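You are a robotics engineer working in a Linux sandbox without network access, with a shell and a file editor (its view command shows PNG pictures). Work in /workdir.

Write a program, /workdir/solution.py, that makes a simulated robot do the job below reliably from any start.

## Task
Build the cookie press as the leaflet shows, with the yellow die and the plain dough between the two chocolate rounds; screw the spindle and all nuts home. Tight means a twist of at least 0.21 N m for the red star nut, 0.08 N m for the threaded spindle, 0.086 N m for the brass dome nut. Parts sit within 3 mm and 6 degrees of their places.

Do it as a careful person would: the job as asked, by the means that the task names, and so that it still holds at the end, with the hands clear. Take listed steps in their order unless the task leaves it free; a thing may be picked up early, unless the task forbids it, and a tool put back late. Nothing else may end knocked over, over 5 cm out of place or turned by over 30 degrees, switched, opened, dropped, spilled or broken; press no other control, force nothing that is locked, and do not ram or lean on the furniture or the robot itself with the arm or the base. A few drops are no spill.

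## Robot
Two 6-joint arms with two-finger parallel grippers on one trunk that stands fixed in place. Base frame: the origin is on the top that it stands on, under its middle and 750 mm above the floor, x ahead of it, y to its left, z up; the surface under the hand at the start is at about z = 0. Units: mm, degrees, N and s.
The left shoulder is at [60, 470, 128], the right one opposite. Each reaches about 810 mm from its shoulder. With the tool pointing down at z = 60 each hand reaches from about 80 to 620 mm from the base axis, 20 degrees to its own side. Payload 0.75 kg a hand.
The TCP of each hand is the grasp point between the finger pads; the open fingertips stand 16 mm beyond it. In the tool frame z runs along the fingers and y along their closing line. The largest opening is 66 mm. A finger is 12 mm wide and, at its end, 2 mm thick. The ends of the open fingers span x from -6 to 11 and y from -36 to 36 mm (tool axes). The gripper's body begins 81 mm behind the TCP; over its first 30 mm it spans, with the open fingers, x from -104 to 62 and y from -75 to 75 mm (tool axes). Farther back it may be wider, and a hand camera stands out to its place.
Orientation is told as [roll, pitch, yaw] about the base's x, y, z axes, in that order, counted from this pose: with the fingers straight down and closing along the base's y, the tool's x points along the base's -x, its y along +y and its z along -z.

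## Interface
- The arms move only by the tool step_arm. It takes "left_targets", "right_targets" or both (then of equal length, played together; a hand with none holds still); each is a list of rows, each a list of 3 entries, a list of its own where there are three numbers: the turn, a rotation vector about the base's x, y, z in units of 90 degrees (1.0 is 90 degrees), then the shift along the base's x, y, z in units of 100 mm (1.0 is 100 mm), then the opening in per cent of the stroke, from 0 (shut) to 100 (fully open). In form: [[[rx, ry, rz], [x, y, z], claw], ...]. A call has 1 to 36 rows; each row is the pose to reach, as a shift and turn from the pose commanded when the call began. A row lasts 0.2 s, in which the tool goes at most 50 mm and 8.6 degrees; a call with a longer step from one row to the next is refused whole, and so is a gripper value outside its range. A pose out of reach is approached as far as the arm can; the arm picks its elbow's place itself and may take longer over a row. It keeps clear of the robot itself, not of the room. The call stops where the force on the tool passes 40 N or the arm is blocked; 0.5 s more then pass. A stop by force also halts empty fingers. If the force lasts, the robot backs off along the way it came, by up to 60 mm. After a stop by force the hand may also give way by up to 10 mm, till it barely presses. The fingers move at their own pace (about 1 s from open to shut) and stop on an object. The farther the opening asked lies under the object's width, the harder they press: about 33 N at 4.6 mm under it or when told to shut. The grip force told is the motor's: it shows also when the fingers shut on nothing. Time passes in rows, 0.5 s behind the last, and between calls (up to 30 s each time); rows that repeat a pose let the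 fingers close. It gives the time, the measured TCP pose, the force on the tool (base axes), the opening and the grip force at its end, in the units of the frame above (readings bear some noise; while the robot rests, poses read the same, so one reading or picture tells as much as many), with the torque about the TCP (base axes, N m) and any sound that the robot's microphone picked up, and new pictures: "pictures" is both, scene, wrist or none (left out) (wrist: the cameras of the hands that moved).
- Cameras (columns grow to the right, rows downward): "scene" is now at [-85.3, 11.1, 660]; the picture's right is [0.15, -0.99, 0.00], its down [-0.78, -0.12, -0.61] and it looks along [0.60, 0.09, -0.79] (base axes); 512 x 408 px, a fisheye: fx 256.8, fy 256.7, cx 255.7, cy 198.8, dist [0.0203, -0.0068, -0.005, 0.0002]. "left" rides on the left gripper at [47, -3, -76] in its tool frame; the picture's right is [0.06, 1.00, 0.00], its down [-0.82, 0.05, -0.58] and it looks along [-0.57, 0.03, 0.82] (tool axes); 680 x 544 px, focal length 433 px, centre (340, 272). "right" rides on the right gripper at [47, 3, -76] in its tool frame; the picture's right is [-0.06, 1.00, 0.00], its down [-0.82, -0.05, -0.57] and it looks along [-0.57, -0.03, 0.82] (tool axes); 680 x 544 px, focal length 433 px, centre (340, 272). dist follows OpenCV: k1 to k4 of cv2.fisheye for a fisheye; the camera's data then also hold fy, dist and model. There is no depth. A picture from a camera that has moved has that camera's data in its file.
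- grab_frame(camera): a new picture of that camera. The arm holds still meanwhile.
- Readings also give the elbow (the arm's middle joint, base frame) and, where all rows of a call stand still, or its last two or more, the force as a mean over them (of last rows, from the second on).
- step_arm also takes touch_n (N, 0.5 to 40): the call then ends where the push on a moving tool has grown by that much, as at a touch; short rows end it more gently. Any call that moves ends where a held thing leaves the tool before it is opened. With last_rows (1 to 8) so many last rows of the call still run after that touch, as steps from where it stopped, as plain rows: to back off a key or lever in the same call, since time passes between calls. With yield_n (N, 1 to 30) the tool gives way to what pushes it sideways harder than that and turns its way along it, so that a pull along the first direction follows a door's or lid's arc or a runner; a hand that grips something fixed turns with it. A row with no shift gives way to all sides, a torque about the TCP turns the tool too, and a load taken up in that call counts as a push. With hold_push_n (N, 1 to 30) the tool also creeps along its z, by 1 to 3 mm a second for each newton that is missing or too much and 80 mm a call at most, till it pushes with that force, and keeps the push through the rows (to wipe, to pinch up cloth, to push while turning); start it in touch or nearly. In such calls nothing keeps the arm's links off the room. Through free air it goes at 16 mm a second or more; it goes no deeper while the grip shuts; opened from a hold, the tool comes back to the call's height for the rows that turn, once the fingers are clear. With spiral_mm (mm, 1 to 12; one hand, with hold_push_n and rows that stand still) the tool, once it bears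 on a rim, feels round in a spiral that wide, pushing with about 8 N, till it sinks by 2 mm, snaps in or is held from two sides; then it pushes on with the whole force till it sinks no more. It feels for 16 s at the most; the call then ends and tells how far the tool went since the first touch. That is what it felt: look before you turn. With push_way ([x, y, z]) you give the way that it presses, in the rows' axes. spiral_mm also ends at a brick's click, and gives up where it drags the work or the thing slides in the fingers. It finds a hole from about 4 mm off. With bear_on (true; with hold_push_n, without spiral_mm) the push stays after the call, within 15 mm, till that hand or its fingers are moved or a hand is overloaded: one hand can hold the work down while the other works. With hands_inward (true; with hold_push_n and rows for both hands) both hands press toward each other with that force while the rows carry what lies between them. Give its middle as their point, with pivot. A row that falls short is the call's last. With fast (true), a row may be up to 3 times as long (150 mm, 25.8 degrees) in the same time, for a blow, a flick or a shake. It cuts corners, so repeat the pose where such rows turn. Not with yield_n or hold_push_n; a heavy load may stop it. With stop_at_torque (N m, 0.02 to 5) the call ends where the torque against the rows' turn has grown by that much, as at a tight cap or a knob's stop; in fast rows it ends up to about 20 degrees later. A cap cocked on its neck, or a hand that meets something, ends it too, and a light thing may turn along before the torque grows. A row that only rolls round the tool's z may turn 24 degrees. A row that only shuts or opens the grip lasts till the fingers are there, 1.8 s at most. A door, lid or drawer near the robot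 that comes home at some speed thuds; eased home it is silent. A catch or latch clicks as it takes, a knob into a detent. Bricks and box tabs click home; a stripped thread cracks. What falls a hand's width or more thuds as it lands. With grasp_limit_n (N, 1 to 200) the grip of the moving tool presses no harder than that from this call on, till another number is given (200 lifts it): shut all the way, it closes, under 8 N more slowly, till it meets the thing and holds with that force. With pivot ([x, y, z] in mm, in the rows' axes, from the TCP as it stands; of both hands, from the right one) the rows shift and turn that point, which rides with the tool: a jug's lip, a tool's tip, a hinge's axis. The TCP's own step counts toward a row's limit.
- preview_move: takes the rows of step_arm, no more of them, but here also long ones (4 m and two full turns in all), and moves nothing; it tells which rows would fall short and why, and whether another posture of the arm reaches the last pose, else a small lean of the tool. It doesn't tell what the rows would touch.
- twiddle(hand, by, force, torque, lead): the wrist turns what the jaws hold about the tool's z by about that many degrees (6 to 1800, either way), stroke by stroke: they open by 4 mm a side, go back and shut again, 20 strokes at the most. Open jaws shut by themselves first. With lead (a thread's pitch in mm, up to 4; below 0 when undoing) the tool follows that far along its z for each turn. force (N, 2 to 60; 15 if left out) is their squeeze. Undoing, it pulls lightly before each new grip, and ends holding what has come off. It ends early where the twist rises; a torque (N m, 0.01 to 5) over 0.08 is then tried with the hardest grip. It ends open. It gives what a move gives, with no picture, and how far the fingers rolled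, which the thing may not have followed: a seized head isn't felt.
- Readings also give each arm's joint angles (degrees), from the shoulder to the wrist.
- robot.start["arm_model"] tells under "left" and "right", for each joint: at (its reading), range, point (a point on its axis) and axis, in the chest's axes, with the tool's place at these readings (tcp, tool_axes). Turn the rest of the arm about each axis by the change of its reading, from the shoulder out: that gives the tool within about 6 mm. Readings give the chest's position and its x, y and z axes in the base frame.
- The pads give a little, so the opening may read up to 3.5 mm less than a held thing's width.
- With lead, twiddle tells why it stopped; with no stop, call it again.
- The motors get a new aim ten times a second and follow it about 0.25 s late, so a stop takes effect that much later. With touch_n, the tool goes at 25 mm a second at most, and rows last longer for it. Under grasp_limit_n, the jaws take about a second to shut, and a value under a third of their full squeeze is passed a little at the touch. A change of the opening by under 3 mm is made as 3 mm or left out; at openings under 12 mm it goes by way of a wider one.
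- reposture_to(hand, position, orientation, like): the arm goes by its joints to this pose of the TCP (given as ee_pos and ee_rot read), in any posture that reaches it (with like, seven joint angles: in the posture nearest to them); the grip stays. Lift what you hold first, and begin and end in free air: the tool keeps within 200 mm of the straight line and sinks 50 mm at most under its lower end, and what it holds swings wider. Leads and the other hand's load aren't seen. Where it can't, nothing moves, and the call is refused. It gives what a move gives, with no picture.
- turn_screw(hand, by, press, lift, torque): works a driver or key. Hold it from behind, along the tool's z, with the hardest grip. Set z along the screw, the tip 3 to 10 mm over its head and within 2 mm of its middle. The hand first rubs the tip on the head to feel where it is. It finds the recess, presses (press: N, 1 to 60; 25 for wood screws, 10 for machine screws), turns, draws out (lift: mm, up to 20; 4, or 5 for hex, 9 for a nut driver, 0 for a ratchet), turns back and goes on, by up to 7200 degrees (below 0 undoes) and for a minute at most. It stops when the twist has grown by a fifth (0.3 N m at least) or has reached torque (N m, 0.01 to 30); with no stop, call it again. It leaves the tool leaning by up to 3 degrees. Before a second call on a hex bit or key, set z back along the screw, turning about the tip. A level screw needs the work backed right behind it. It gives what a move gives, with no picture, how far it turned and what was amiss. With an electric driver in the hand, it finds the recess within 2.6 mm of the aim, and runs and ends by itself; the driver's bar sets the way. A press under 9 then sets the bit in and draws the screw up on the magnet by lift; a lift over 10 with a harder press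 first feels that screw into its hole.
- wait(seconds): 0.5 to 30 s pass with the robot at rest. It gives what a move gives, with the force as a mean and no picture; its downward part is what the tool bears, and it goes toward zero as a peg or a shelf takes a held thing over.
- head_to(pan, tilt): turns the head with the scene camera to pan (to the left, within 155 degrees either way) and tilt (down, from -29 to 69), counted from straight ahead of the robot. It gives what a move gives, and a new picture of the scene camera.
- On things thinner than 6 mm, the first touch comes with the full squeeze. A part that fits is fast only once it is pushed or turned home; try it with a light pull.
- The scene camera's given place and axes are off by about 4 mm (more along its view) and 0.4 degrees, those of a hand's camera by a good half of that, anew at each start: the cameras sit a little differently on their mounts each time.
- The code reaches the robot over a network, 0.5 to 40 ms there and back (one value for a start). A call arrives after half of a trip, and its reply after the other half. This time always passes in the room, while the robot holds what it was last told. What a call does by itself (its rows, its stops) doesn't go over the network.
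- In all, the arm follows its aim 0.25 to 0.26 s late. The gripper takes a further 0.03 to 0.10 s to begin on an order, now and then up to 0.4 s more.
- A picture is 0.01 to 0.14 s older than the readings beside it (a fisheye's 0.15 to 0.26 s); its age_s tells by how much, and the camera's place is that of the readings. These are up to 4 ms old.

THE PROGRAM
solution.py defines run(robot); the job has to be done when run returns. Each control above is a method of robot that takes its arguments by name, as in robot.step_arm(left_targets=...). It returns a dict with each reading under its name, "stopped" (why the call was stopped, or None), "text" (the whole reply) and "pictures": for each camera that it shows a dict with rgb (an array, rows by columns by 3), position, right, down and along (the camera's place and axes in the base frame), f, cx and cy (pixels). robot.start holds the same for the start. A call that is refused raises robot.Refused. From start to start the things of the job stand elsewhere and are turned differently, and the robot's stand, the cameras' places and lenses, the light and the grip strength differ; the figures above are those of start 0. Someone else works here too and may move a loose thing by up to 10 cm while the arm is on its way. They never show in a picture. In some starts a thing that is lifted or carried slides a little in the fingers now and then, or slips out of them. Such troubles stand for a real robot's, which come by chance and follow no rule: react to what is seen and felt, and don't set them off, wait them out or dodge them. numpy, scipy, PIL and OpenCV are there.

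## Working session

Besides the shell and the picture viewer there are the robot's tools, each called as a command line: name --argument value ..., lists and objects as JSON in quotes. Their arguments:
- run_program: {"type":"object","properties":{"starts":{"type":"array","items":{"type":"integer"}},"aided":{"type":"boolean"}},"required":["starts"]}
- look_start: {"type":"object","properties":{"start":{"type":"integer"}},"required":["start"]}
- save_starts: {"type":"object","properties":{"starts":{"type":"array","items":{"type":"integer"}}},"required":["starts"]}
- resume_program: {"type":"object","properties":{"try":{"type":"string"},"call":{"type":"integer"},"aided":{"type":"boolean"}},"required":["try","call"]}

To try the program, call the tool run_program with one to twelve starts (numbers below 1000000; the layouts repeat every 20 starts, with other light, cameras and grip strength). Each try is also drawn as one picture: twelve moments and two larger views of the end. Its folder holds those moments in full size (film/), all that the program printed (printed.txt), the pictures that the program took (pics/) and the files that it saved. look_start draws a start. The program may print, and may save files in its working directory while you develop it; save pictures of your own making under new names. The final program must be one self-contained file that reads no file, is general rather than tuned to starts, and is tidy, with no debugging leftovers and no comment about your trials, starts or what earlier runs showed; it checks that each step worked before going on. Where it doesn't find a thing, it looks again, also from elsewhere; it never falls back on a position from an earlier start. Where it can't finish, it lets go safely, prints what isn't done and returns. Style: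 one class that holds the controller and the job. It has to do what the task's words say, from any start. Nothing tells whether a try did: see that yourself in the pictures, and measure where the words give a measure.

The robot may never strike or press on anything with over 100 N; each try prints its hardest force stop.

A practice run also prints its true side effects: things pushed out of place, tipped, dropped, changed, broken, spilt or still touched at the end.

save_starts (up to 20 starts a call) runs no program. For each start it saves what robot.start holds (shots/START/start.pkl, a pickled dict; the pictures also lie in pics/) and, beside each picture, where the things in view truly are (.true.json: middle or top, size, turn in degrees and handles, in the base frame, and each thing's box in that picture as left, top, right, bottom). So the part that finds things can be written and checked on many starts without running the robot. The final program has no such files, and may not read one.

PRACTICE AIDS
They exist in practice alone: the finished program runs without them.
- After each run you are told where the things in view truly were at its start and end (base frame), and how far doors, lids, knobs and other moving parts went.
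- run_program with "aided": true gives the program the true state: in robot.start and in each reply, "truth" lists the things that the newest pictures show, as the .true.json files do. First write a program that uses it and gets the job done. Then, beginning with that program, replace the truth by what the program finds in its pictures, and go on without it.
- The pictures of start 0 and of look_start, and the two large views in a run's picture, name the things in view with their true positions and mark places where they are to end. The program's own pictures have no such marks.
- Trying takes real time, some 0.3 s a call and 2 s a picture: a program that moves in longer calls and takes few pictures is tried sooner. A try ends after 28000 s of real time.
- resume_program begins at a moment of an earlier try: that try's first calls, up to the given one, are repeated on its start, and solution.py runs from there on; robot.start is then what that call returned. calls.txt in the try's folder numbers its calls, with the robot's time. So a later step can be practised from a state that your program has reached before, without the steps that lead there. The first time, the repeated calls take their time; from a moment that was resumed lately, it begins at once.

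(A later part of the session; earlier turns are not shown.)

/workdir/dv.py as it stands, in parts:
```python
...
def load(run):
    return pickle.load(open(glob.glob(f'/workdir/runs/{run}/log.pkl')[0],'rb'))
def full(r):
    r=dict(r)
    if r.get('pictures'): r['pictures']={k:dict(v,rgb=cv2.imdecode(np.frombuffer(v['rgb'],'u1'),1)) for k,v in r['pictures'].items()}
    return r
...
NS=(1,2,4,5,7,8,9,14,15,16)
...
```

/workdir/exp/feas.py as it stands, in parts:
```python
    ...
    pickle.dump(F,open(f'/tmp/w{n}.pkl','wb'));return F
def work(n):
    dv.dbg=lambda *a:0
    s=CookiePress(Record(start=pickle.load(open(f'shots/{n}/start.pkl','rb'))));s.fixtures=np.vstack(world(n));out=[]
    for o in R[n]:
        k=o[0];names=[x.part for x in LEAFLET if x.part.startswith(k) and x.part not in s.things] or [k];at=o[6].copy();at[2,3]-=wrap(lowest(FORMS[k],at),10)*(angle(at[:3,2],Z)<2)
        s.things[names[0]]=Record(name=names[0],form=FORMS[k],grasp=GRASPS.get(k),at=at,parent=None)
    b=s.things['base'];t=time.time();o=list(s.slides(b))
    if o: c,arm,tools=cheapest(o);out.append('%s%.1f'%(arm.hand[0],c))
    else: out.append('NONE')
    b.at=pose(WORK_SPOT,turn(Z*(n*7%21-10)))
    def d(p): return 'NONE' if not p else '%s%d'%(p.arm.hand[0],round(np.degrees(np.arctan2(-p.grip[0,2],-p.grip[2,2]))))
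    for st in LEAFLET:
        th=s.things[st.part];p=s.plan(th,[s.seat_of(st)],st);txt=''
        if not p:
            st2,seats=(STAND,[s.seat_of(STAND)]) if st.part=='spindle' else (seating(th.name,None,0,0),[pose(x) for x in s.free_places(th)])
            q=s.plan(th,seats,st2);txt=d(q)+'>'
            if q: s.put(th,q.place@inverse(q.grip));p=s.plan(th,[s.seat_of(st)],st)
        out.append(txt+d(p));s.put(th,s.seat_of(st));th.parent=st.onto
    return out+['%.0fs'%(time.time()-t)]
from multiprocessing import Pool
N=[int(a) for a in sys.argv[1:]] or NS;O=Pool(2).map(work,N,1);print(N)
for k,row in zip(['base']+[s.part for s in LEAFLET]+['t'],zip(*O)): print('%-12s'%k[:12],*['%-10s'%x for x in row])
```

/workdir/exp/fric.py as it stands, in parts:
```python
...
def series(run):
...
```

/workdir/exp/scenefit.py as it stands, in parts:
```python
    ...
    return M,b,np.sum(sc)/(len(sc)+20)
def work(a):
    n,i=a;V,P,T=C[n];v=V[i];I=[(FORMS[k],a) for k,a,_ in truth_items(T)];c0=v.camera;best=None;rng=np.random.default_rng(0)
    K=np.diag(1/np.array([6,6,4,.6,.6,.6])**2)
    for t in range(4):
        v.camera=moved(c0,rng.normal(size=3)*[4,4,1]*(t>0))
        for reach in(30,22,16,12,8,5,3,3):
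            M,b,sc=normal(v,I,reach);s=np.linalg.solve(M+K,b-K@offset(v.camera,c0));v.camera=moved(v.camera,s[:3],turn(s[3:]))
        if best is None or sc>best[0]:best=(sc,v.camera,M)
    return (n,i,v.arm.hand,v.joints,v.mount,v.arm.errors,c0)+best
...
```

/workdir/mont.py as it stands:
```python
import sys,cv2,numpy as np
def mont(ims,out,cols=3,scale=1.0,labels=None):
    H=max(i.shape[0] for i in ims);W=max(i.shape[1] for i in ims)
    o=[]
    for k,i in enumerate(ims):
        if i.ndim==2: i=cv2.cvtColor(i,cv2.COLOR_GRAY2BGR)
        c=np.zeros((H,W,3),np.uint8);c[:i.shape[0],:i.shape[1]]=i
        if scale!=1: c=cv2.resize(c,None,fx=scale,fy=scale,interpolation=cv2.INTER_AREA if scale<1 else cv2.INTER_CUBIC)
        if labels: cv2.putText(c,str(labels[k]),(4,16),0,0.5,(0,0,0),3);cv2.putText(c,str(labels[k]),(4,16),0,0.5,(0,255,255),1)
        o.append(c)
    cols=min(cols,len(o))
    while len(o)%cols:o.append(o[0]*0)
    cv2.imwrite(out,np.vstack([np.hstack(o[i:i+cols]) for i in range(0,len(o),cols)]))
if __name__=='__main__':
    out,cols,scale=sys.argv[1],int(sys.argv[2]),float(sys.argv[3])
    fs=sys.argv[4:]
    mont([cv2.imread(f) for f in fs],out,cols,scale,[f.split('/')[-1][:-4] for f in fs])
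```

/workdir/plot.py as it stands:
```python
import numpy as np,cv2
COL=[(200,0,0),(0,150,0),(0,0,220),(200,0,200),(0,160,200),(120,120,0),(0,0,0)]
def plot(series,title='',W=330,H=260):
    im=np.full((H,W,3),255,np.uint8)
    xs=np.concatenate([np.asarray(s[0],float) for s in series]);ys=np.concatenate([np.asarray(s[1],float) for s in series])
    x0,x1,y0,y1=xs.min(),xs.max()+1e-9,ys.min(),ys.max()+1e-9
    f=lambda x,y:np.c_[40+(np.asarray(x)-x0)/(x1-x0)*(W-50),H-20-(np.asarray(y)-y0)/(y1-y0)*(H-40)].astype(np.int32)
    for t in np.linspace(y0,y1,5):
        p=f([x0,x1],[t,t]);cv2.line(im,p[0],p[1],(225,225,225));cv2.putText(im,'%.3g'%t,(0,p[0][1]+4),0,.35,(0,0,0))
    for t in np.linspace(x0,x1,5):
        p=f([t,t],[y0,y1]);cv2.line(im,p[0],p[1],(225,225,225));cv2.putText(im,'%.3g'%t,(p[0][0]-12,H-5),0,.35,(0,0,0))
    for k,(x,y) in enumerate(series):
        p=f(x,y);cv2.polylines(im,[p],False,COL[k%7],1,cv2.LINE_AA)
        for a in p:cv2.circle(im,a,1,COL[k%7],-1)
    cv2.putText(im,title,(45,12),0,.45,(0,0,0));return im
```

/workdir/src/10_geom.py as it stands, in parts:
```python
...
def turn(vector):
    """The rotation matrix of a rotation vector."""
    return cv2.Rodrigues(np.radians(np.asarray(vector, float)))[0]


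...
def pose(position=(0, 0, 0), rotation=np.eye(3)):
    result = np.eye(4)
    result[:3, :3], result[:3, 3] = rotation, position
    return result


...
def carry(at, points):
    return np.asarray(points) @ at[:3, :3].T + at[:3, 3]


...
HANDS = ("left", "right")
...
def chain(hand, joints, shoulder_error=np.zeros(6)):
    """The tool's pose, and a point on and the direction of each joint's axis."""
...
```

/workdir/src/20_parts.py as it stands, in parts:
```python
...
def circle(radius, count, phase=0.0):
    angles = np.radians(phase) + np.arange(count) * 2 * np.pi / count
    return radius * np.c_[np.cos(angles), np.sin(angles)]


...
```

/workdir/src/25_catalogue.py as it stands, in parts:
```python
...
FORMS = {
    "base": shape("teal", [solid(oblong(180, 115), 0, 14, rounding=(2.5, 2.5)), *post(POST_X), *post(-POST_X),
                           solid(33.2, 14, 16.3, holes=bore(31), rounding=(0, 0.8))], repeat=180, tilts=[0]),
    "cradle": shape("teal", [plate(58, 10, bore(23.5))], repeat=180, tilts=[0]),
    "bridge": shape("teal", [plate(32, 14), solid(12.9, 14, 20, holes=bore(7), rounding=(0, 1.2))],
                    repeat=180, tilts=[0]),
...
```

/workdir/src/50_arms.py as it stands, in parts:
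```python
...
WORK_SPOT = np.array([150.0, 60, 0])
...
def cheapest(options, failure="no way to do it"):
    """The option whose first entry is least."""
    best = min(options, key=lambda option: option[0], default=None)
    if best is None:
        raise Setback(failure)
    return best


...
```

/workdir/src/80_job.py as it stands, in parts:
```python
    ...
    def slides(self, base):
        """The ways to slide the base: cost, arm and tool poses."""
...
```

View /workdir/v/a.png

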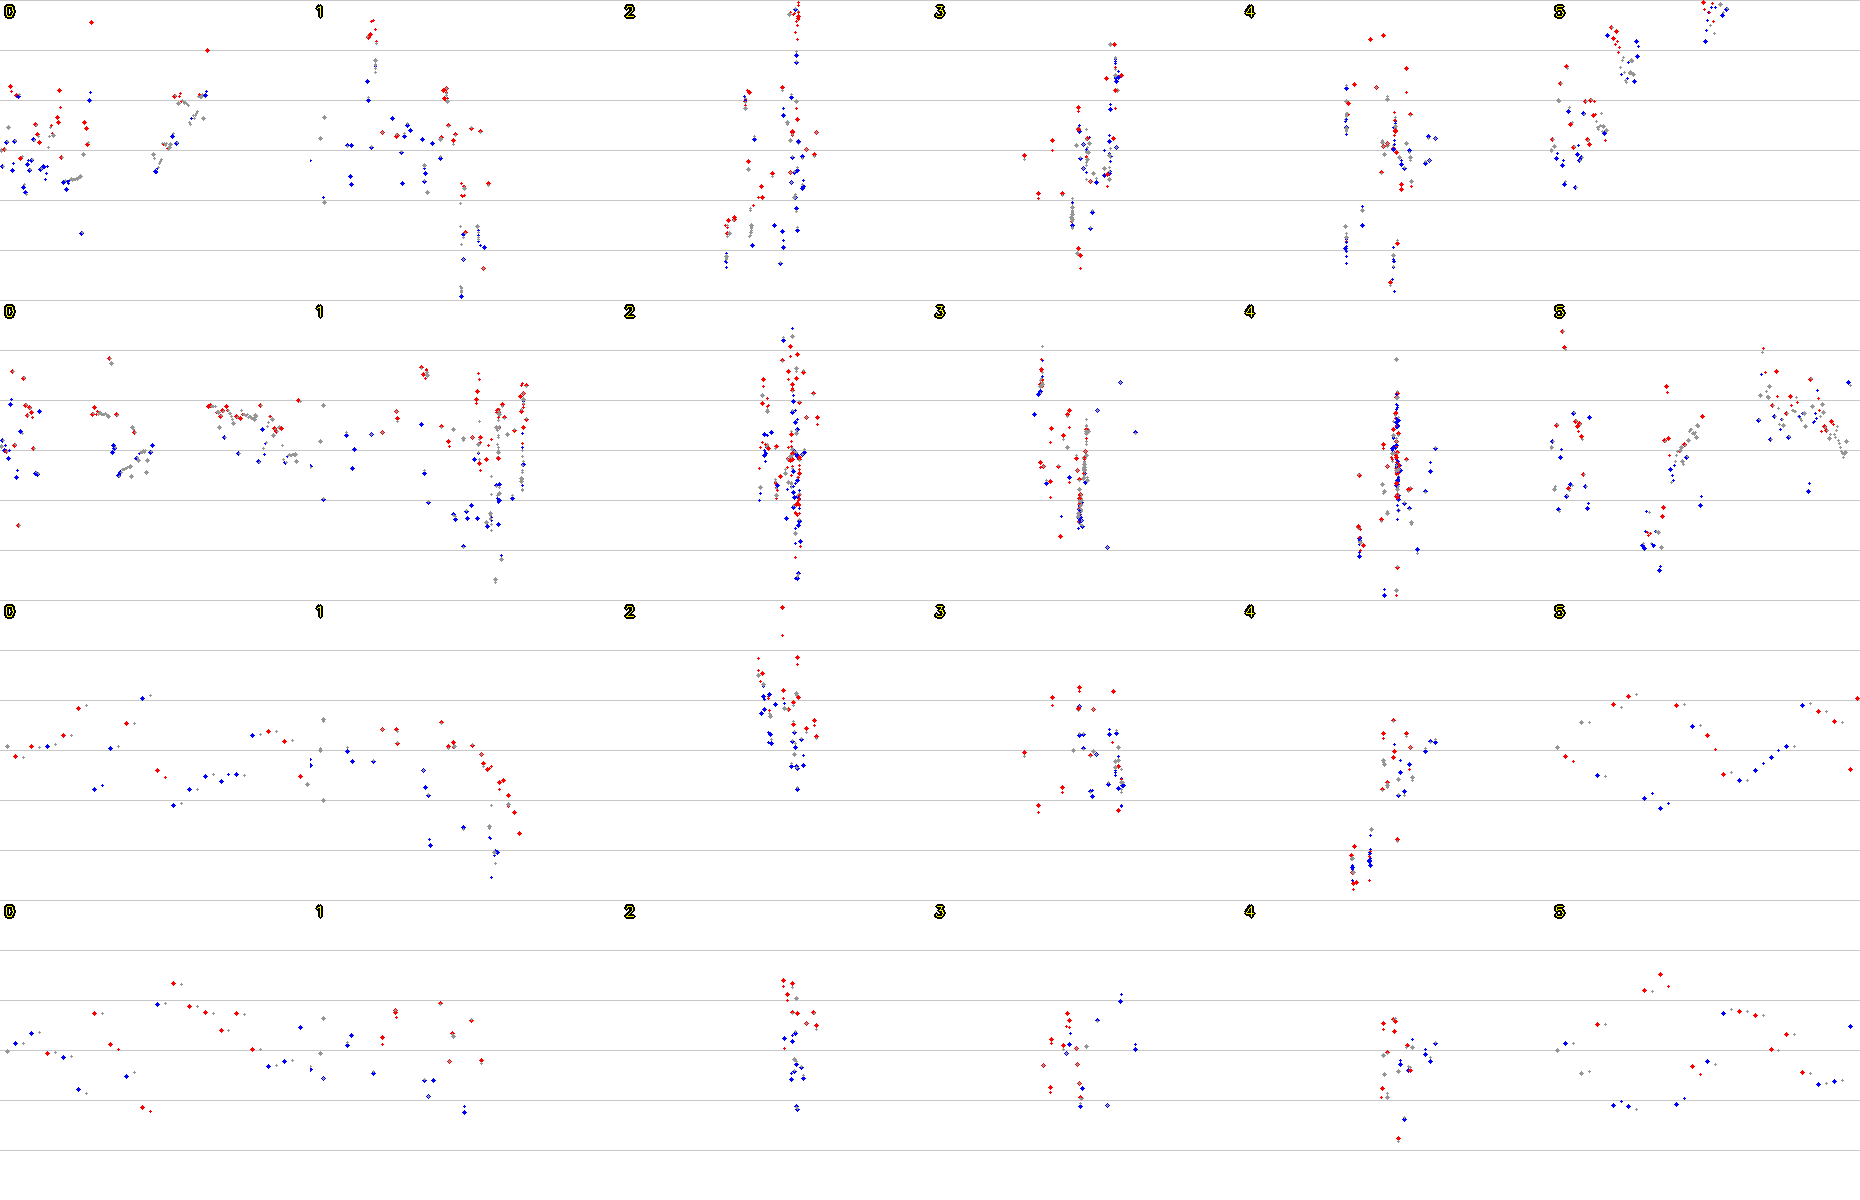

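```bash
cd /workdir && cat > /tmp/f2.py <<'E'
from dv import *
sys.path.insert(0,'exp')
from fric import series
runs=['009_start7','009_start1','009_start0']+['006_start%d'%n for n in NS]
D=[[] for _ in range(6)]
for run in runs:
    S=series(run)
    per=[[] for _ in range(6)]
    for h in HANDS:
        L=[s for s in S if s.h==h]
        for j in range(6):
            state=0
            for s in L:
                if abs(s.dq[j])>0.5 and s.dq[j]*s.last[j]>0:
                    d=np.sign(s.dq[j])
                    if state and d!=state: D[j].append((abs(s.tq[j]),(s.dc-s.dq)[j]*d/2)); per[j].append((h,(s.dc-s.dq)[j]*d/2))
                    state=d
                elif abs(s.dc[j])>0.05: state=0
    print(run,[np.array([np.median([x for hh,x in p if hh==h] or [0]) for p in per]) for h in HANDS])
for j in range(6):
    d=np.array(D[j]);o=np.argsort(d[:,0]);d=d[o]
    print(j,[(round(c[:,0].mean(),2),round(np.median(c[:,1]),2)) for c in np.array_split(d,5)])
E
./py /tmp/f2.py | sed 's/np.float64//g; s/array//g'
```

```text
009_start7 [([ 0.29,  0.28,  0.31,  0.24, -0.05,  0.3 ]), ([0.29, 0.51, 0.41, 0.23, 0.03, 0.24])]
009_start1 [([0.16, 0.2 , 0.34, 0.28, 0.05, 0.42]), ([0.11, 0.42, 0.57, 0.06, 0.13, 0.4 ])]
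009_start0 [([0.18, 0.14, 0.39, 0.31, 0.02, 0.38]), ([-0.08,  0.37,  0.3 ,  0.01,  0.21,  0.61])]
006_start1 [([0.15, 0.31, 0.46, 0.21, 0.16, 0.22]), ([ 0.07,  0.34,  0.62, -0.04,  0.2 ,  0.39])]
006_start2 [([0.09, 0.32, 0.41, 0.01, 0.09, 0.33]), ([0.03, 0.38, 0.53, 0.07, 0.17, 0.35])]
006_start4 [([0.2 , 0.19, 0.61, 0.25, 0.08, 0.53]), ([-0.23,  0.36,  0.58, -0.05,  0.12,  0.13])]
006_start5 [([0.26, 0.22, 0.56, 0.11, 0.14, 0.55]), ([ 0.05,  0.39,  0.58, -0.09,  0.11,  0.4 ])]
006_start7 [([0.23, 0.3 , 0.51, 0.24, 0.04, 0.3 ]), ([0.13, 0.33, 0.34, 0.02, 0.17, 0.28])]
006_start8 [([-0.03,  0.38,  0.46, -0.05,  0.12,  0.21]), ([0.11, 0.34, 0.63, 0.22, 0.15, 0.33])]
006_start9 [([0.19, 0.31, 0.47, 0.03, 0.18, 0.51]), ([0.06, 0.4 , 0.64, 0.05, 0.13, 0.27])]
006_start14 [([ 0.08,  0.33,  0.62, -0.04,  0.19,  0.31]), ([0.01, 0.21, 0.42, 0.03, 0.27, 0.3 ])]
006_start15 [([ 0.37,  0.18,  0.39,  0.21, -0.02,  0.74]), ([-0.19,  0.41,  0.41,  0.14,  0.1 ,  0.32])]
006_start16 [([0.17, 0.29, 0.34, 0.23, 0.05, 0.52]), ([-0.12,  0.39,  0.59,  0.04,  0.28,  0.38])]
0 [((0.0), (0.27)), ((0.0), (0.12)), ((0.0), (0.07)), ((0.0), (0.11)), ((0.0), (0.1))]
1 [((1.58), (0.22)), ((3.1), (0.07)), ((3.88), (0.33)), ((5.5), (0.41)), ((6.85), (0.62))]
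2 [((3.22), (0.34)), ((3.44), (0.32)), ((3.5), (0.56)), ((3.57), (0.73)), ((3.81), (0.46))]
3 [((0.01), (0.22)), ((0.05), (0.42)), ((0.13), (0.22)), ((0.27), (-0.16)), ((0.39), (-0.44))]
4 [((0.05), (0.09)), ((0.07), (0.1)), ((0.1), (-0.23)), ((0.19), (0.15)), ((0.36), (0.26))]
5 [((0.0), (0.12)), ((0.01), (0.55)), ((0.03), (0.36)), ((0.05), (0.9)), ((0.06), (0.31))]
```

```bash
cd /workdir && awk '/STATE 0/,/STATE 2/' runs/009_start7/log.txt | cut -c1-150
```

```text
[112 224s] STATE 0 call 112
[112 224s]   option left 0 1.15 0.78 [-71.  52. -46.  -1.  82. 110.] [-76.  21.  10.  -1.  58. -37.]
[112 224s]   option left -30 0.7 2.96 [-76.  33.  -6.  23.  37. -46.] [-72.   8.  35. -26.  17.  38.]
[112 224s]   option left 30 0.76 1.41 [-81.  47. -30.  30.  70.  89.] [-78.  42. -21.   4.  98.  10.]
[112 224s]   option right 0 0.55 0.83 [64. 24.  4.  0. 61. 64.] [ 78.  44. -30.   0.  77.  37.]
[112 224s] travel right 18 1 [64. 21.  1.  0. 69. 64.]
[114 236s] fit dish 0.81 [ 0.36  0.21 -0.59  0.01  0.01 -0.  ] [250.31 -70.9    9.07]
[116 238s]   feel [ 0.26  1.48 -6.37  0.46 -0.27  0.32] 0.0 [-0.8, 1.0, 2.1]
[117 239s]   feel [ 1.11  1.76  4.07  0.56 -0.67  0.12] 0.0 [-0.4, 0.9, 3.4]
[117 239s]   settle [ 1.11  1.76  4.07  0.56 -0.67  0.12]
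[118 240s]   settle [ 1.01  1.66  4.17  0.57 -0.67  0.02]
[119 240s]   settle [ 0.37  0.46  4.16  0.17 -0.47 -0.08]
[120 241s]   settle [ 0.58  1.53  3.97  0.47 -0.57 -0.08]
[121 242s]   settle [-0.81 -0.39  0.63 -0.34 -0.07 -0.18]
[122 243s]   settle [-0.81 -0.29  0.63 -0.34 -0.07 -0.18]
[123 244s]   settle [-0.52  0.41  0.43 -0.34 -0.07 -0.08]
[124 245s] gripped dish 56.9 32.8
[125 247s] travel right 10 3 [ 78.  42. -33.   0.  80.  37.]
[127 256s] fit dish 0.75 [ 0.19 -0.15 -0.25 -0.23 -0.12 -0.  ] [165.82  61.17  35.77]
[127 256s] travel right 18 1 [ 79.  45. -36.   1.  81.  37.]
[129 258s] fit dish 0.74 [ 0.15 -0.14 -0.1  -0.15  0.02  0.  ] [153.37  69.29  27.16]
[129 258s] travel right 10 2 [ 74.  34. -37.   1.  94.  33.]
[131 262s] fit dish 0.71 [ 0.11 -0.3   0.05 -0.01 -0.02  0.  ] [192.11  30.33 133.26]
[131 262s] fit base 0.86 [-0.48 -0.67  0.14 -0.02 -0.04 -0.14] [162.06  60.86  -1.35]
[131 262s] travel right 10 3 [ 78.  43. -31.   1.  78.  36.]
[132 268s]   settle [  0.5    3.33 -10.34  -0.47   0.27  -0.32]
[133 269s]   settle [ 0.75  3.25  0.66  0.   -0.24 -0.01]
[134 270s]   settle [ 0.26  2.22  1.87  0.14 -0.25 -0.01]
[135 270s]   settle [-0.31 -0.47  0.88  0.14 -0.25 -0.01]
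[136 271s]   feel [-0.64 -2.16 -4.11 -0.35 -0.16 -0.01] 1.9 [-0.1, 0.0, 0.2]
[137 272s]   feel [-0.53 -1.43 -0.81 -0.28 -0.23 -0.01] 0.6 [1.2, 3.0, 1.5]
[138 273s]   feel [-0.46 -1.15 -0.41 -0.35 -0.16 -0.01] 1.2 [1.4, 8.9, 7.4]
[138 273s] set in dish 0 left 0.4 depth 2.1
[142 278s] travel right 10 3 [ 58.  29. -13.  32.  73. -94.]
[144 287s] fit dish 0.88 [-0.29  0.91  0.17  0.79  0.   -0.  ] [161.77  61.77  12.82]
[144 287s] seated dish [-0.29  0.91  0.17  0.75 -0.27 40.17]
[144 287s] STATE 1 call 144
[144 287s]   option left 0 0.93 0.69 [-23. -11.  55.  -2.  45.  67.] [-75.  18.   7.  -1.  64. -76.]
[144 287s] travel right 18 1 [ 19. -29.  20.   0. 100.  20.]
[145 293s] travel left 18 1 [-23. -18.  50.  -2.  56.  67.]
[147 298s] fit cradle 0.9 [ 0.97  0.5  -0.06 -0.   -0.    0.22] [262.98 394.72  10.28]
[149 300s]   feel [  2.55  -1.56 -13.68  -0.11  -0.25  -0.11] 0.0 [1.4, 0.2, 2.4]
[150 301s]   feel [ 3.07 -1.36 -4.13 -0.18 -0.26 -0.07] 0.0 [1.7, 0.6, 3.4]
[151 302s]   feel [ 2.03 -0.83  0.7  -0.26 -0.47 -0.14] 0.0 [-1.0, 2.3, 1.3]
[151 302s]   settle [ 2.03 -0.83  0.7  -0.26 -0.47 -0.14]
[152 302s]   settle [-0.3  -0.06  1.75 -0.16  0.13  0.16]
[153 303s]   settle [ 0.23 -0.2   1.63 -0.26 -0.07  0.16]
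[154 304s]   settle [ 0.62 -0.32  0.62 -0.27 -0.06 -0.25]
[155 305s]   settle [ 0.36  1.31  0.66  0.14 -0.06 -0.24]
[156 306s]   settle [ 0.58  0.6  -0.25  0.15 -0.08  0.15]
[157 306s]   settle [ 0.47  0.7  -0.45  0.14 -0.08  0.15]
[158 307s]   settle [-0.73 -1.26 -0.49 -0.37  0.14 -0.15]
[159 308s]   settle [-0.86 -1.16 -0.68 -0.38  0.24 -0.16]
[160 308s]   settle [ 0.69 -0.71 -0.89 -0.17 -0.26 -0.45]
[162 310s] gripped cradle 57.6 32.6
[163 312s] travel left 18 2 [-75.  13. -19.  -1.  94. -76.]
[165 317s] fit cradle 0.84 [ 0.55  0.18  0.15 -0.11 -0.    0.07] [165.62  60.71 213.  ]
[165 317s] travel left 18 1 [-70.  13. -22.  -1.  98. -71.]
[167 320s] fit cradle 0.86 [ 0.03 -0.24 -0.36  0.    0.02  0.01] [191.17  68.59 234.62]
[167 320s] travel left 18 1 [-76.  23. -33.  -1.  98. -77.]
[169 323s] fit cradle 0.84 [-0.13  0.32  0.22 -0.04 -0.03 -0.03] [166.9   14.67 220.35]
[169 323s] fit base 0.84 [-0.65  0.21 -0.02  0.06  0.06 -0.03] [161.41  61.07  -1.37]
[169 323s] travel left 18 2 [-75.  13. -16.  -1.  92. -76.]
[170 327s]   settle [ 1.8   1.9  -6.89  0.44  0.1  -0.07]
[171 327s]   settle [ 1.32  0.74 -3.02  0.24  0.1  -0.05]
[172 328s]   settle [ 0.43  0.4  -1.53  0.13  0.09 -0.05]
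[173 329s]   settle [-0.55 -0.34  0.26  0.03  0.09 -0.04]
[174 330s]   settle [-0.55 -0.34  0.36  0.03  0.09 -0.04]
[175 330s]   settle [-0.65 -0.44  0.26  0.03  0.09 -0.04]
[176 331s]   settle [ 0.26 -0.03  0.33  0.13 -0.21  0.06]
[177 332s]   feel [ 0.46 -0.2  -4.47  0.14 -0.21 -0.02] 0.0 [0.9, -6.3, 1.2]
[178 333s]   feel [ 0.17 -0.01  0.03  0.13 -0.21  0.1 ] 0.0 [1.2, -7.6, 0.8]
[179 333s]   feel [  0.62  -1.63 -97.23  -0.27  -0.32   0.13] 0.0 [1.9, -7.6, 0.3]
[180 334s]   feel [  0.1   -0.47 -89.78   0.04  -0.21  -0.03] 0.0 [0.9, -8.2, 0.1]
[181 335s]   feel [  0.03  -0.7  -81.47   0.14  -0.21  -0.08] 0.0 [2.3, -9.6, 0.2]
[182 336s]   feel [ -0.89  -0.44 -74.     0.23   0.19  -0.05] 0.0 [0.8, -5.0, 1.2]
[183 336s]   feel [  0.13  -0.68 -67.09   0.33   0.19  -0.01] 0.0 [2.0, -5.4, 1.7]
[184 337s]   feel [  0.76  -0.57 -59.46   0.54   0.19  -0.07] 0.0 [0.6, -6.6, 3.1]
[185 338s]   feel [  0.53  -1.66 -51.53  -0.06   0.08  -0.05] 0.0 [0.8, -8.9, 3.6]
[186 338s]   feel [  0.63  -1.3  -43.2    0.04   0.17  -0.01] 0.0 [1.1, -8.9, 3.4]
[187 339s]   feel [  0.81  -1.28 -33.26  -0.56   0.06   0.02] 0.0 [2.6, -8.7, 2.5]
[188 340s]   feel [  0.72  -0.8  -24.62  -0.45   0.15  -0.04] 0.0 [1.2, -8.5, 4.1]
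[189 341s]   feel [  0.6   -0.43 -16.24  -0.65   0.04  -0.11] 0.0 [1.7, -9.4, 3.9]
[190 341s]   feel [ 0.62 -0.64 -6.41 -0.45 -0.07 -0.06] 0.0 [1.1, -8.6, 2.7]
[191 342s]   feel [ 0.73 -0.82  3.29 -0.44 -0.19 -0.02] 0.0 [0.9, -9.4, 3.5]
[191 342s] set in cradle 0 left 35.7 depth 114.3
[195 347s] travel left 18 3 [-75.  -7.  39.  -4.  26.   6.]
[197 353s] fit cradle 0.9 [-0.33 -0.71  0.88  0.01 -0.33  0.28] [161.11  60.31  51.51]
[197 353s] seated cradle [  -0.33   -0.71    0.88    0.41    0.17 -179.7 ]
[197 353s] STATE 2 call 197
```

```bash
cd /workdir && cat > /tmp/f3.py <<'E'
from dv import *
sys.path.insert(0,'exp')
from fric import series
for s in sorted(series('009_start7'),key=lambda s:s.i):
    if 114<=s.i<=123 or 131<=s.i<=138 or 148<=s.i<=160 or 179<=s.i<=191: print(s.i,s.h[0],s.n,s.dc,s.dq)
E
./py /tmp/f3.py
```

```text
114 r 1 [0. 0. 0. 0. 0. 0.] [ 0.02  0.08 -0.07 -0.04  0.08  0.33]
115 r 3 [-1.22  1.63  2.8   1.56 -4.88 -1.45] [-1.29  1.39  2.92  1.55 -5.06 -1.16]
116 r 1 [ 0.    1.22  0.84  0.12 -1.87 -0.3 ] [-0.    0.86  1.14  0.05 -2.09 -0.03]
117 r 1 [ 0.    0.9   0.73  0.1  -1.57 -0.3 ] [-0.06  1.01  0.58  0.36 -1.31 -0.44]
118 r 1 [-0.   -0.81  0.03 -0.06 -0.22 -0.21] [-0.    0.03 -0.03 -0.    0.   -0.1 ]
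119 r 1 [-0.   -0.41  0.01 -0.05 -0.18  0.2 ] [-0.   -0.05  0.08 -0.   -0.48 -0.1 ]
120 r 1 [-0.   -0.4   0.   -0.05  0.1   0.09] [-0.01  0.   -0.04 -0.05  0.35  0.01]
121 r 1 [ 0.   -0.38 -0.    0.17 -0.13  0.06] [-0.01 -0.5   0.11 -0.1  -0.55 -0.06]
122 r 1 [ 0.   -0.    0.    0.11  0.15  0.08] [-0.01 -0.01  0.02  0.   -0.01 -0.01]
123 r 1 [ 0.   -0.    0.    0.12  0.13  0.08] [-0.01 -0.14  0.2   0.   -0.06  0.09]
131 r 1 [0. 0. 0. 0. 0. 0.] [-0.01 -0.06  0.12 -0.   -0.06 -0.01]
132 r 13 [  3.89   7.68   9.21   0.28 -17.07   3.99] [  3.93   5.7   10.     0.04 -17.32   3.65]
133 r 1 [-0.    1.35 -0.96  0.05 -0.24  0.23] [-0.14  1.13  0.09  0.43 -0.65  0.06]
134 r 1 [-0.    0.52 -1.06 -0.03  0.46  0.02] [-0.02  0.47 -0.63 -0.02  0.3  -0.01]
135 r 1 [ 0.    0.19 -0.62  0.18  0.27  0.01] [-0.    0.62 -1.34 -0.    0.72  0.01]
136 r 1 [-0.   -0.02  0.68  0.04 -0.55 -0.08] [ 0.   -0.05  0.1   0.01 -0.54 -0.01]
137 r 1 [ 0.   -0.01  0.51  0.03 -0.21 -0.02] [-0.03  0.08  0.5   0.06 -0.5  -0.05]
138 r 1 [ 0.   -0.01  0.31  0.07 -0.3  -0.01] [ 0.03 -0.12  0.3  -0.06 -0.26  0.03]
148 l 3 [-0.52  3.07  2.7   1.27 -6.62 -1.44] [-0.24  3.03  3.12  1.3  -6.98 -0.8 ]
149 l 1 [-0.2   1.43  0.99 -0.19 -2.21 -0.43] [-0.2   1.17  0.99 -0.01 -1.95 -0.64]
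150 l 1 [-0.08  1.57  0.79 -0.01 -2.2   0.05] [-0.16  1.54  0.93  0.07 -2.43 -0.16]
151 l 1 [ 0.    1.03 -0.03 -0.02 -1.37  0.06] [-0.02  1.21  0.05 -0.01 -1.04 -0.09]
152 l 1 [-0.   -0.01 -0.    0.07 -0.43  0.09] [-0.08  0.23  0.04  0.19 -0.86  0.1 ]
153 l 1 [ 0.01 -0.01 -0.57 -0.07  0.47 -0.3 ] [-0.04  0.03 -0.06  0.02  0.25 -0.05]
154 l 1 [ 0.   -0.77  0.01 -0.04  0.09 -0.09] [-0.03 -0.26 -0.    0.02  0.26 -0.44]
155 l 1 [ 0.33 -0.   -0.   -0.19 -0.18  0.44] [ 0.    0.06 -0.05 -0.52 -0.17  0.36]
156 l 1 [ 0.14 -0.12  0.    0.17  0.27  0.2 ] [ 0.16 -0.24  0.   -0.01  0.25  0.56]
157 l 1 [ 0.   -0.   -0.    0.21 -0.11 -0.26] [-0.01 -0.01 -0.04  0.    0.05 -0.02]
158 l 1 [ 0.    0.   -0.    0.22 -0.03 -0.26] [ 0.05  0.06 -0.07  0.77  0.01 -0.78]
159 l 1 [-0.    0.    0.   -0.39  0.23  0.38] [-0.05 -0.07  0.02  0.06 -0.04 -0.09]
160 l 1 [-0.    0.    0.   -0.38  0.06  0.38] [ 0.11 -0.01 -0.05 -0.53  0.43  0.17]
179 l 1 [-0.01 -0.    1.66  0.06 -1.49 -0.14] [ 0.   -0.03  1.53  0.   -1.08  0.03]
180 l 1 [-0.   -0.    1.53  0.05 -1.66 -0.08] [ 0.02  0.03  1.38  0.03 -1.73 -0.15]
181 l 1 [-0.3  -0.    1.39  0.16 -1.54 -0.09] [ 0.03 -0.04  1.65 -0.03 -1.7  -0.03]
182 l 1 [-0.11  0.9   1.33  0.19 -1.35 -0.04] [-0.07  0.05  1.34  0.36 -1.59 -0.07]
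183 l 1 [ 0.    0.32  1.26 -0.19 -1.17  0.29] [-0.11 -0.04  1.39 -0.02 -1.44 -0.09]
184 l 1 [-0.    0.48  1.16 -0.   -1.05  0.02] [-0.06  0.02  1.44 -0.05 -1.66 -0.13]
185 l 1 [-0.    0.64  1.21  0.24 -0.84  0.04] [ 0.05  0.48  0.85  0.04 -0.73  0.06]
186 l 1 [-0.    0.48  1.05  0.01 -1.23  0.07] [-0.06  0.24  1.26  0.07 -1.63 -0.05]
187 l 1 [-0.    0.54  1.16  0.11 -1.25 -0.17] [-0.04  0.81  0.78  0.04 -0.98 -0.03]
188 l 1 [-0.    0.56  1.14  0.08 -1.61 -0.11] [-0.04  0.36  1.16  0.07 -1.64 -0.13]
189 l 1 [ 0.34  0.44  1.09 -0.37 -1.55  0.41] [ 0.03  0.62  0.75 -0.05 -1.15 -0.04]
190 l 1 [ 0.13  0.53  1.14 -0.17 -1.73  0.27] [ 0.09  0.35  1.43 -0.16 -1.95  0.16]
191 l 1 [ 0.    0.51  1.1   0.22 -1.65  0.04] [ 0.05  0.54  1.15 -0.11 -1.66  0.11]
```

```bash
cd /workdir && cat > /tmp/f4.py <<'E'
from dv import *
sys.path.insert(0,'exp')
from fric import series
log=load('009_start7')
def tau(h,q,r):
    t,p,a=chain(h,q)
    return np.cross(a,t[:3,3]-p)@np.array(r[h+'_ft_force'])/1000+a@np.array(r[h+'_ft_torque'])
S=sorted(series('009_start7'),key=lambda s:s.i)
for s in S:
    s.tau=tau(s.h,s.q,log[s.i][2])
    if 114<=s.i<=123 or 131<=s.i<=138 or 148<=s.i<=160 or 170<=s.i<=191: print(s.i,s.h[0],s.n,s.dc-s.dq,s.tau, s.dq.round(1))
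print(log[131][2]['text'])
E
./py /tmp/f4.py
```

```text
114 r 1 [-0.02 -0.08  0.07  0.04 -0.08 -0.33] [ 0.46 -0.49  0.35  0.12  0.51 -0.07] [ 0.   0.1 -0.1 -0.   0.1  0.3]
115 r 3 [ 0.07  0.24 -0.12  0.01  0.18 -0.28] [ 0.22 -1.25 -1.21  0.11 -0.26  0.05] [-1.3  1.4  2.9  1.6 -5.1 -1.2]
116 r 1 [ 0.    0.36 -0.29  0.07  0.22 -0.27] [ 0.48 -0.89 -0.66  0.16 -0.03  0.03] [-0.   0.9  1.1  0.1 -2.1 -0. ]
117 r 1 [ 0.06 -0.11  0.16 -0.25 -0.25  0.14] [ 0.25 -1.55 -1.08  0.18 -0.1   0.08] [-0.1  1.   0.6  0.4 -1.3 -0.4]
118 r 1 [ 0.   -0.84  0.06 -0.06 -0.22 -0.1 ] [ 0.33 -0.96 -1.5   0.21 -0.66  0.07] [-0.   0.  -0.  -0.   0.  -0.1]
119 r 1 [ 0.   -0.36 -0.07 -0.05  0.3   0.31] [ 0.25 -0.17 -1.7   0.14 -1.04  0.05] [-0.  -0.1  0.1 -0.  -0.5 -0.1]
120 r 1 [ 0.01 -0.4   0.04  0.   -0.26  0.08] [ 0.27  0.49 -0.86  0.18 -0.86  0.08] [-0.   0.  -0.  -0.1  0.4  0. ]
121 r 1 [ 0.01  0.12 -0.11  0.27  0.43  0.12] [ 0.09 -0.16 -2.3  -0.03 -1.49 -0.06] [-0.  -0.5  0.1 -0.1 -0.6 -0.1]
122 r 1 [ 0.01  0.01 -0.02  0.11  0.16  0.09] [ 0.07  0.17 -1.94 -0.13 -1.4  -0.08] [-0. -0.  0.  0. -0. -0.]
123 r 1 [ 0.01  0.14 -0.2   0.12  0.18 -0.01] [ 0.45 -0.01 -2.29  0.06 -1.54 -0.13] [-0.  -0.1  0.2  0.  -0.1  0.1]
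131 r 1 [ 0.01  0.06 -0.12  0.    0.06  0.01] [ 0.33 -0.34 -2.78  0.12 -2.6   0.14] [-0.  -0.1  0.1 -0.  -0.1 -0. ]
132 r 13 [-0.04  1.97 -0.79  0.24  0.25  0.34] [ 0.52 -1.17 -0.93  0.18 -0.22  0.07] [  3.9   5.7  10.    0.  -17.3   3.7]
133 r 1 [ 0.14  0.22 -1.05 -0.38  0.42  0.17] [-0.18 -0.2   1.21 -0.1   1.21  0.04] [-0.1  1.1  0.1  0.4 -0.7  0.1]
134 r 1 [ 0.02  0.05 -0.43 -0.01  0.16  0.03] [0.51 1.35 3.22 0.13 2.23 0.01] [-0.   0.5 -0.6 -0.   0.3 -0. ]
135 r 1 [ 0.   -0.43  0.72  0.19 -0.45  0.  ] [0.26 1.34 3.1  0.02 2.15 0.02] [-0.   0.6 -1.3 -0.   0.7  0. ]
136 r 1 [-0.    0.03  0.58  0.03 -0.01 -0.08] [ 0.05 -0.02  0.03 -0.03  0.09  0.  ] [ 0.  -0.1  0.1  0.  -0.5 -0. ]
137 r 1 [ 0.03 -0.09  0.01 -0.03  0.28  0.03] [-0.33 -1.03 -1.22 -0.13 -0.56  0.02] [-0.   0.1  0.5  0.1 -0.5 -0.1]
138 r 1 [-0.03  0.12  0.01  0.13 -0.04 -0.05] [ 0.2  -4.58 -4.33 -0.04 -1.55  0.01] [ 0.  -0.1  0.3 -0.1 -0.3  0. ]
148 l 3 [-0.27  0.04 -0.42 -0.02  0.36 -0.64] [ 0.31 -0.53 -0.57  0.28  0.06  0.07] [-0.2  3.   3.1  1.3 -7.  -0.8]
149 l 1 [-0.01  0.26 -0.   -0.18 -0.26  0.21] [ 0.1  -0.57 -0.97  0.13 -0.19  0.07] [-0.2  1.2  1.  -0.  -2.  -0.6]
150 l 1 [ 0.08  0.03 -0.15 -0.08  0.24  0.21] [ 0.2  -0.83 -1.26  0.22 -0.24  0.07] [-0.2  1.5  0.9  0.1 -2.4 -0.2]
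151 l 1 [ 0.02 -0.18 -0.08 -0.01 -0.33  0.15] [ 0.31 -0.02  0.54  0.3   0.44  0.07] [-0.   1.2  0.  -0.  -1.  -0.1]
152 l 1 [ 0.07 -0.24 -0.04 -0.11  0.43 -0.  ] [ 0.15 -0.27 -0.19  0.13  0.08  0.04] [-0.1  0.2  0.   0.2 -0.9  0.1]
153 l 1 [ 0.05 -0.05 -0.51 -0.09  0.22 -0.25] [0.11 0.33 1.75 0.2  0.81 0.09] [-0.   0.  -0.1  0.   0.3 -0.1]
154 l 1 [ 0.03 -0.51  0.02 -0.06 -0.17  0.35] [ 0.15  0.69  0.54  0.26 -0.17  0.11] [-0.  -0.3 -0.   0.   0.3 -0.4]
155 l 1 [ 0.33 -0.07  0.05  0.33 -0.02  0.08] [-0.2   0.47  0.06 -0.12 -0.16 -0.03] [ 0.   0.1 -0.1 -0.5 -0.2  0.4]
156 l 1 [-0.02  0.12  0.    0.19  0.02 -0.36] [-0.36  1.03  1.04 -0.25 -0.   -0.03] [ 0.2 -0.2  0.  -0.   0.2  0.6]
157 l 1 [ 0.02  0.01  0.04  0.2  -0.16 -0.24] [-0.2   0.78  0.83 -0.15 -0.07 -0.06] [-0.  -0.  -0.   0.   0.1 -0. ]
158 l 1 [-0.05 -0.06  0.07 -0.55 -0.05  0.52] [ 0.21  0.6   0.51  0.18 -0.08  0.04] [ 0.   0.1 -0.1  0.8  0.  -0.8]
159 l 1 [ 0.05  0.07 -0.02 -0.45  0.27  0.48] [-0.05  0.52  0.25  0.15 -0.23  0.11] [-0.1 -0.1  0.   0.1 -0.  -0.1]
160 l 1 [-0.11  0.01  0.05  0.14 -0.37  0.21] [-0.01  0.65  0.63  0.01 -0.06 -0.01] [ 0.1 -0.  -0.  -0.5  0.4  0.2]
170 l 7 [ 0.77 -0.56 -0.15 -0.06  0.44  0.51] [-0.24  0.73 -1.98 -0.12 -1.93  0.05] [ 0.6 -9.8 16.8 -0.2 -5.9  0.6]
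171 l 1 [ 0.15  0.11  0.08  0.07 -0.01  0.19] [-0.44  0.49 -0.97 -0.28 -1.09 -0.05] [ 0.1 -0.1  0.9  0.  -0.6  0.1]
172 l 1 [ 0.05 -0.04  0.2  -0.16 -0.15  0.08] [-0.14  0.93 -0.97 -0.17 -1.22 -0.11] [ 0.1  0.   0.2  0.  -0.2  0.1]
173 l 1 [-0.14  0.03 -0.18  0.23  0.12 -0.11] [ 0.06  0.32 -1.58 -0.07 -1.38 -0.09] [ 0.1 -0.   0.4  0.  -0.3  0.2]
174 l 1 [ 0.    0.   -0.01 -0.29 -0.13  0.14] [-0.37  0.55 -0.25 -0.21 -0.53 -0.05] [ 0. -0.  0.  0. -0.  0.]
175 l 1 [-0.02  0.01  0.   -0.12 -0.05  0.01] [ 0.04  0.18 -1.65 -0.03 -1.39 -0.  ] [ 0. -0.  0. -0.  0.  0.]
176 l 1 [-0.03 -0.02  0.01  0.18 -0.01 -0.09] [-0.45  0.76 -0.79 -0.21 -1.02 -0.11] [ 0.   0.  -0.  -0.3 -0.   0.1]
177 l 1 [ 0.01  0.08 -0.17  0.07  0.29 -0.08] [-0.22  0.11 -1.51 -0.05 -1.22 -0.1 ] [-0.  -0.1  0.8  0.  -0.7 -0.1]
178 l 1 [-0.03 -0.03  0.    0.08  0.15  0.05] [-0.26  0.39 -1.66 -0.09 -1.46 -0.08] [ 0.   0.   0.8 -0.  -0.8  0.2]
179 l 1 [-0.01  0.03  0.13  0.05 -0.41 -0.17] [-0.09  0.54 -1.61 -0.1  -1.5   0.04] [ 0.  -0.   1.5  0.  -1.1  0. ]
180 l 1 [-0.02 -0.03  0.15  0.02  0.06  0.08] [-0.5   0.58 -1.69 -0.28 -1.58 -0.03] [ 0.   0.   1.4  0.  -1.7 -0.2]
181 l 1 [-0.34  0.04 -0.26  0.19  0.17 -0.06] [-0.05  0.6  -2.14 -0.06 -1.9  -0.05] [ 0.  -0.   1.7 -0.  -1.7 -0. ]
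182 l 1 [-0.04  0.84 -0.01 -0.17  0.24  0.03] [-0.2  -0.19 -1.45 -0.17 -0.97 -0.02] [-0.1  0.1  1.3  0.4 -1.6 -0.1]
183 l 1 [ 0.11  0.36 -0.13 -0.17  0.27  0.38] [ 0.07 -0.44 -1.84  0.19 -1.14  0.16] [-0.1 -0.   1.4 -0.  -1.4 -0.1]
184 l 1 [ 0.06  0.46 -0.28  0.04  0.61  0.15] [-0.44 -1.04 -2.49 -0.19 -1.31 -0.03] [-0.1  0.   1.4 -0.  -1.7 -0.1]
185 l 1 [-0.05  0.16  0.35  0.2  -0.12 -0.02] [-0.32 -1.24 -3.24 -0.44 -1.77 -0.32] [ 0.   0.5  0.9  0.  -0.7  0.1]
186 l 1 [ 0.06  0.24 -0.22 -0.06  0.4   0.12] [-0.3  -1.23 -3.27 -0.35 -1.79 -0.22] [-0.1  0.2  1.3  0.1 -1.6 -0. ]
187 l 1 [ 0.04 -0.27  0.38  0.06 -0.27 -0.13] [ 0.13 -1.   -3.19  0.01 -1.89 -0.01] [-0.   0.8  0.8  0.  -1.  -0. ]
188 l 1 [ 0.03  0.2  -0.02  0.01  0.04  0.03] [-0.28 -1.7  -3.51 -0.28 -1.72 -0.15] [-0.   0.4  1.2  0.1 -1.6 -0.1]
189 l 1 [ 0.31 -0.18  0.33 -0.32 -0.4   0.45] [-0.24 -1.76 -3.85 -0.12 -1.98 -0.08] [ 0.   0.6  0.8 -0.1 -1.2 -0. ]
190 l 1 [ 0.04  0.18 -0.29 -0.01  0.22  0.11] [-0.35 -1.33 -3.31 -0.28 -1.8  -0.14] [ 0.1  0.4  1.4 -0.2 -2.   0.2]
191 l 1 [-0.05 -0.02 -0.05  0.34  0.01 -0.07] [-0.42 -1.69 -3.74 -0.43 -1.86 -0.24] [ 0.1  0.5  1.1 -0.1 -1.7  0.1]
time_s: 262.5
left_ee_pos: [251.2, 389.2, 280.0]
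left_ee_rot: [-2.1, -2.8, -0.5]
left_ft_force: [-0.5, -0.2, 0.0]
left_mean force: [0.56, -0.01, -0.03]
left_ft_torque: [-0.01, 0.05, -0.04]
left_gripper_width: 66.0
left_finger_force: 0.1
left_joint angles: [22.1, -29.9, 0.0, 108.1, 0.9, 98.5, 21.6]
left_elbow: [-31.0, 506.9, 418.1]
right_ee_pos: [197.3, 29.3, 156.7]
right_ee_rot: [-0.1, 1.3, 41.9]
right_ft_force: [2.6, 12.9, 1.4]
right_mean force: [3.33, 13.46, 1.22]
right_ft_torque: [-0.03, -0.06, -0.14]
right_gripper_width: 56.9
right_finger_force: 33.0
right_joint angles: [74.4, 35.4, 0.0, 51.0, 0.7, 94.8, 32.4]
right_elbow: [119.9, -256.1, 338.0]
right joints allow a turn about the tool's z of: [140.0, -200.0]
chest position: [0.0, 0.1, 128.2]
chest axes: [[1.0, 0.0, 0.0], [0.0, 1.0, 0.0], [0.0, 0.0, 1.0]]
head pan, tilt: [18.5, 56.0]
```

```bash
cd /workdir
python - <<'E'
s=open('exp/feas.py').read()
s=s.replace("def work(n):\n","def work(a):\n    n,x,y,w=(list(map(int,str(a).split(',')))+[150,60,0])[:4]\n")
s=s.replace("""o=list(s.slides(b))
    if o: c,arm,tools=cheapest(o);out.append('%s%.1f'%(arm.hand[0],c))
    else: out.append('NONE')
    b.at=pose(WORK_SPOT,turn(Z*(n*7%21-10)))""","""out.append('-')
    b.at=pose((x,y,0),turn(Z*w))""")
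s=s.replace("N=[int(a) for a in sys.argv[1:]] or NS","N=sys.argv[1:] or NS")
open('exp/feas.py','w').write(s)
E
time ./py exp/feas.py 4,160,55,45 4,160,55,90 4,160,55,135 4,190,55,0 4,190,55,45 4,190,55,90 4,190,55,135 4,210,60,20 4,180,35,0 4,180,35,110 4,180,75,0 4,180,75,110 4,130,50,60
```

```text
['4,160,55,45', '4,160,55,90', '4,160,55,135', '4,190,55,0', '4,190,55,45', '4,190,55,90', '4,190,55,135', '4,210,60,20', '4,180,35,0', '4,180,35,110', '4,180,75,0', '4,180,75,110', '4,130,50,60']
base         -          -          -          -          -          -          -          -          -          -          -          -          -         
dish         l0         l0         l0         l0         l0         l0         r-40       l0         l0         r0         l0         l0         l0        
cradle       l0         l0         l0         l0         l0         l0         l0         l0         l0         l0         l0         l0         l0        
yellow die   r-10       r-10       r-10       r-10       r-10       r-10       r-10       r-10       r-10       r-10       r-10       r-10       r-10      
cup          r0         r0         r0         r0         r0         r0         r0         r0         r0         r0         l0         l0         r0        
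barrel       r-10       r-10       r-10       r-10       r-10       r-10       r-10       r-10       r-10       r-10       r-10       r-10       r-10      
chocolate do r-10       r-10       r-10       r-10       r-10       r-10       r-10       r-10       r-10       r-10       l-20       l-20       r-10      
plain dough  r-10       r-10       r-10       r-10       r-10       r-10       r-10       r-10       r-10       r-10       r-20       r-20       r-10      
chocolate do r-10       r-10       r-10       r-10       r-10       r-10       r-10       r-10       r-10       r-10       r-10       r-10       r-10      
piston       r-10       r-10       r-10       r-10       r-10       r-10       r-10       r-10       r-10       r-10       r-20       r-20       r-10      
spacer 1     l0         l0         l0         l-10       l-10       l0         l0         l-10       l-20       l0         l-10       l0         l0        
spacer 2     l-10       l-20       l-20       l-10       l-10       l-20       l-20       l-10       l-10       l-20       l0         l-20       l-20      
bridge       l0         l0         l0         l0         l0         l0         l0         l0         l0         l0         l0         l0         l0        
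star nut 1   l0         l0         l0         l0         l0         l0         l0         l0         l0         l0         l0         l0         l0        
star nut 2   l0         l0         l0         l0         l0         l0         l0         l0         l0         l0>NONE    l0         l0         l0        
spindle      l20>l0     l20>l0     l20>l0     l20>l0     l20>l0     l20>l0     l20>l0     l20>l0     l20>l0     l20>l0     l20>l0     l20>l0     l20>l0    
hand grip    l0         l0         l0         l0         l0         l0         l0         l0         l-10       l-10       l0         l0         l0        
dome nut     r-10>l0    r-10>l0    r-10>l0    r-10>l0    r-10>l0    r-10>l0    r-10>l0    r-20>l0    r-10>l0    r-10>l0    r-10>l0    r-10>l0    r-10>l0   
t            16s        17s        16s        16s        17s        17s        18s        17s        18s        20s        18s        18s        17s       
real	2m0.523s
user	3m43.818s
sys	0m0.161s
```

```bash
cd /workdir && cat > /tmp/lay.py <<'E'
from dv import *
R=pickle.load(open('/tmp/det.pkl','rb'));ims=[]
for n in NS:
    F=pickle.load(open(f'/tmp/w{n}.pkl','rb'));im=np.full((330,600,3),255,'u1')
    P=lambda p:(int(330-p[1]/2),int(310-p[0]/2))
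    for f,c in zip(F,[(0,0,0),(200,0,0),(0,180,0),(0,200,200),(0,200,200)]):
        for p in f: cv2.circle(im,P(p),1,c,-1)
    for o in R[n]:
        for p in carry(o[6],FORMS[o[0]].skin): cv2.circle(im,P(p),0,(0,0,255),-1)
    cv2.circle(im,P((160,55)),53,(255,0,255));ims.append(im)
mont(ims[:9],'v/a.png',3,labels=NS[:9])
E
./py /tmp/lay.py
```

```text
(no output)
```

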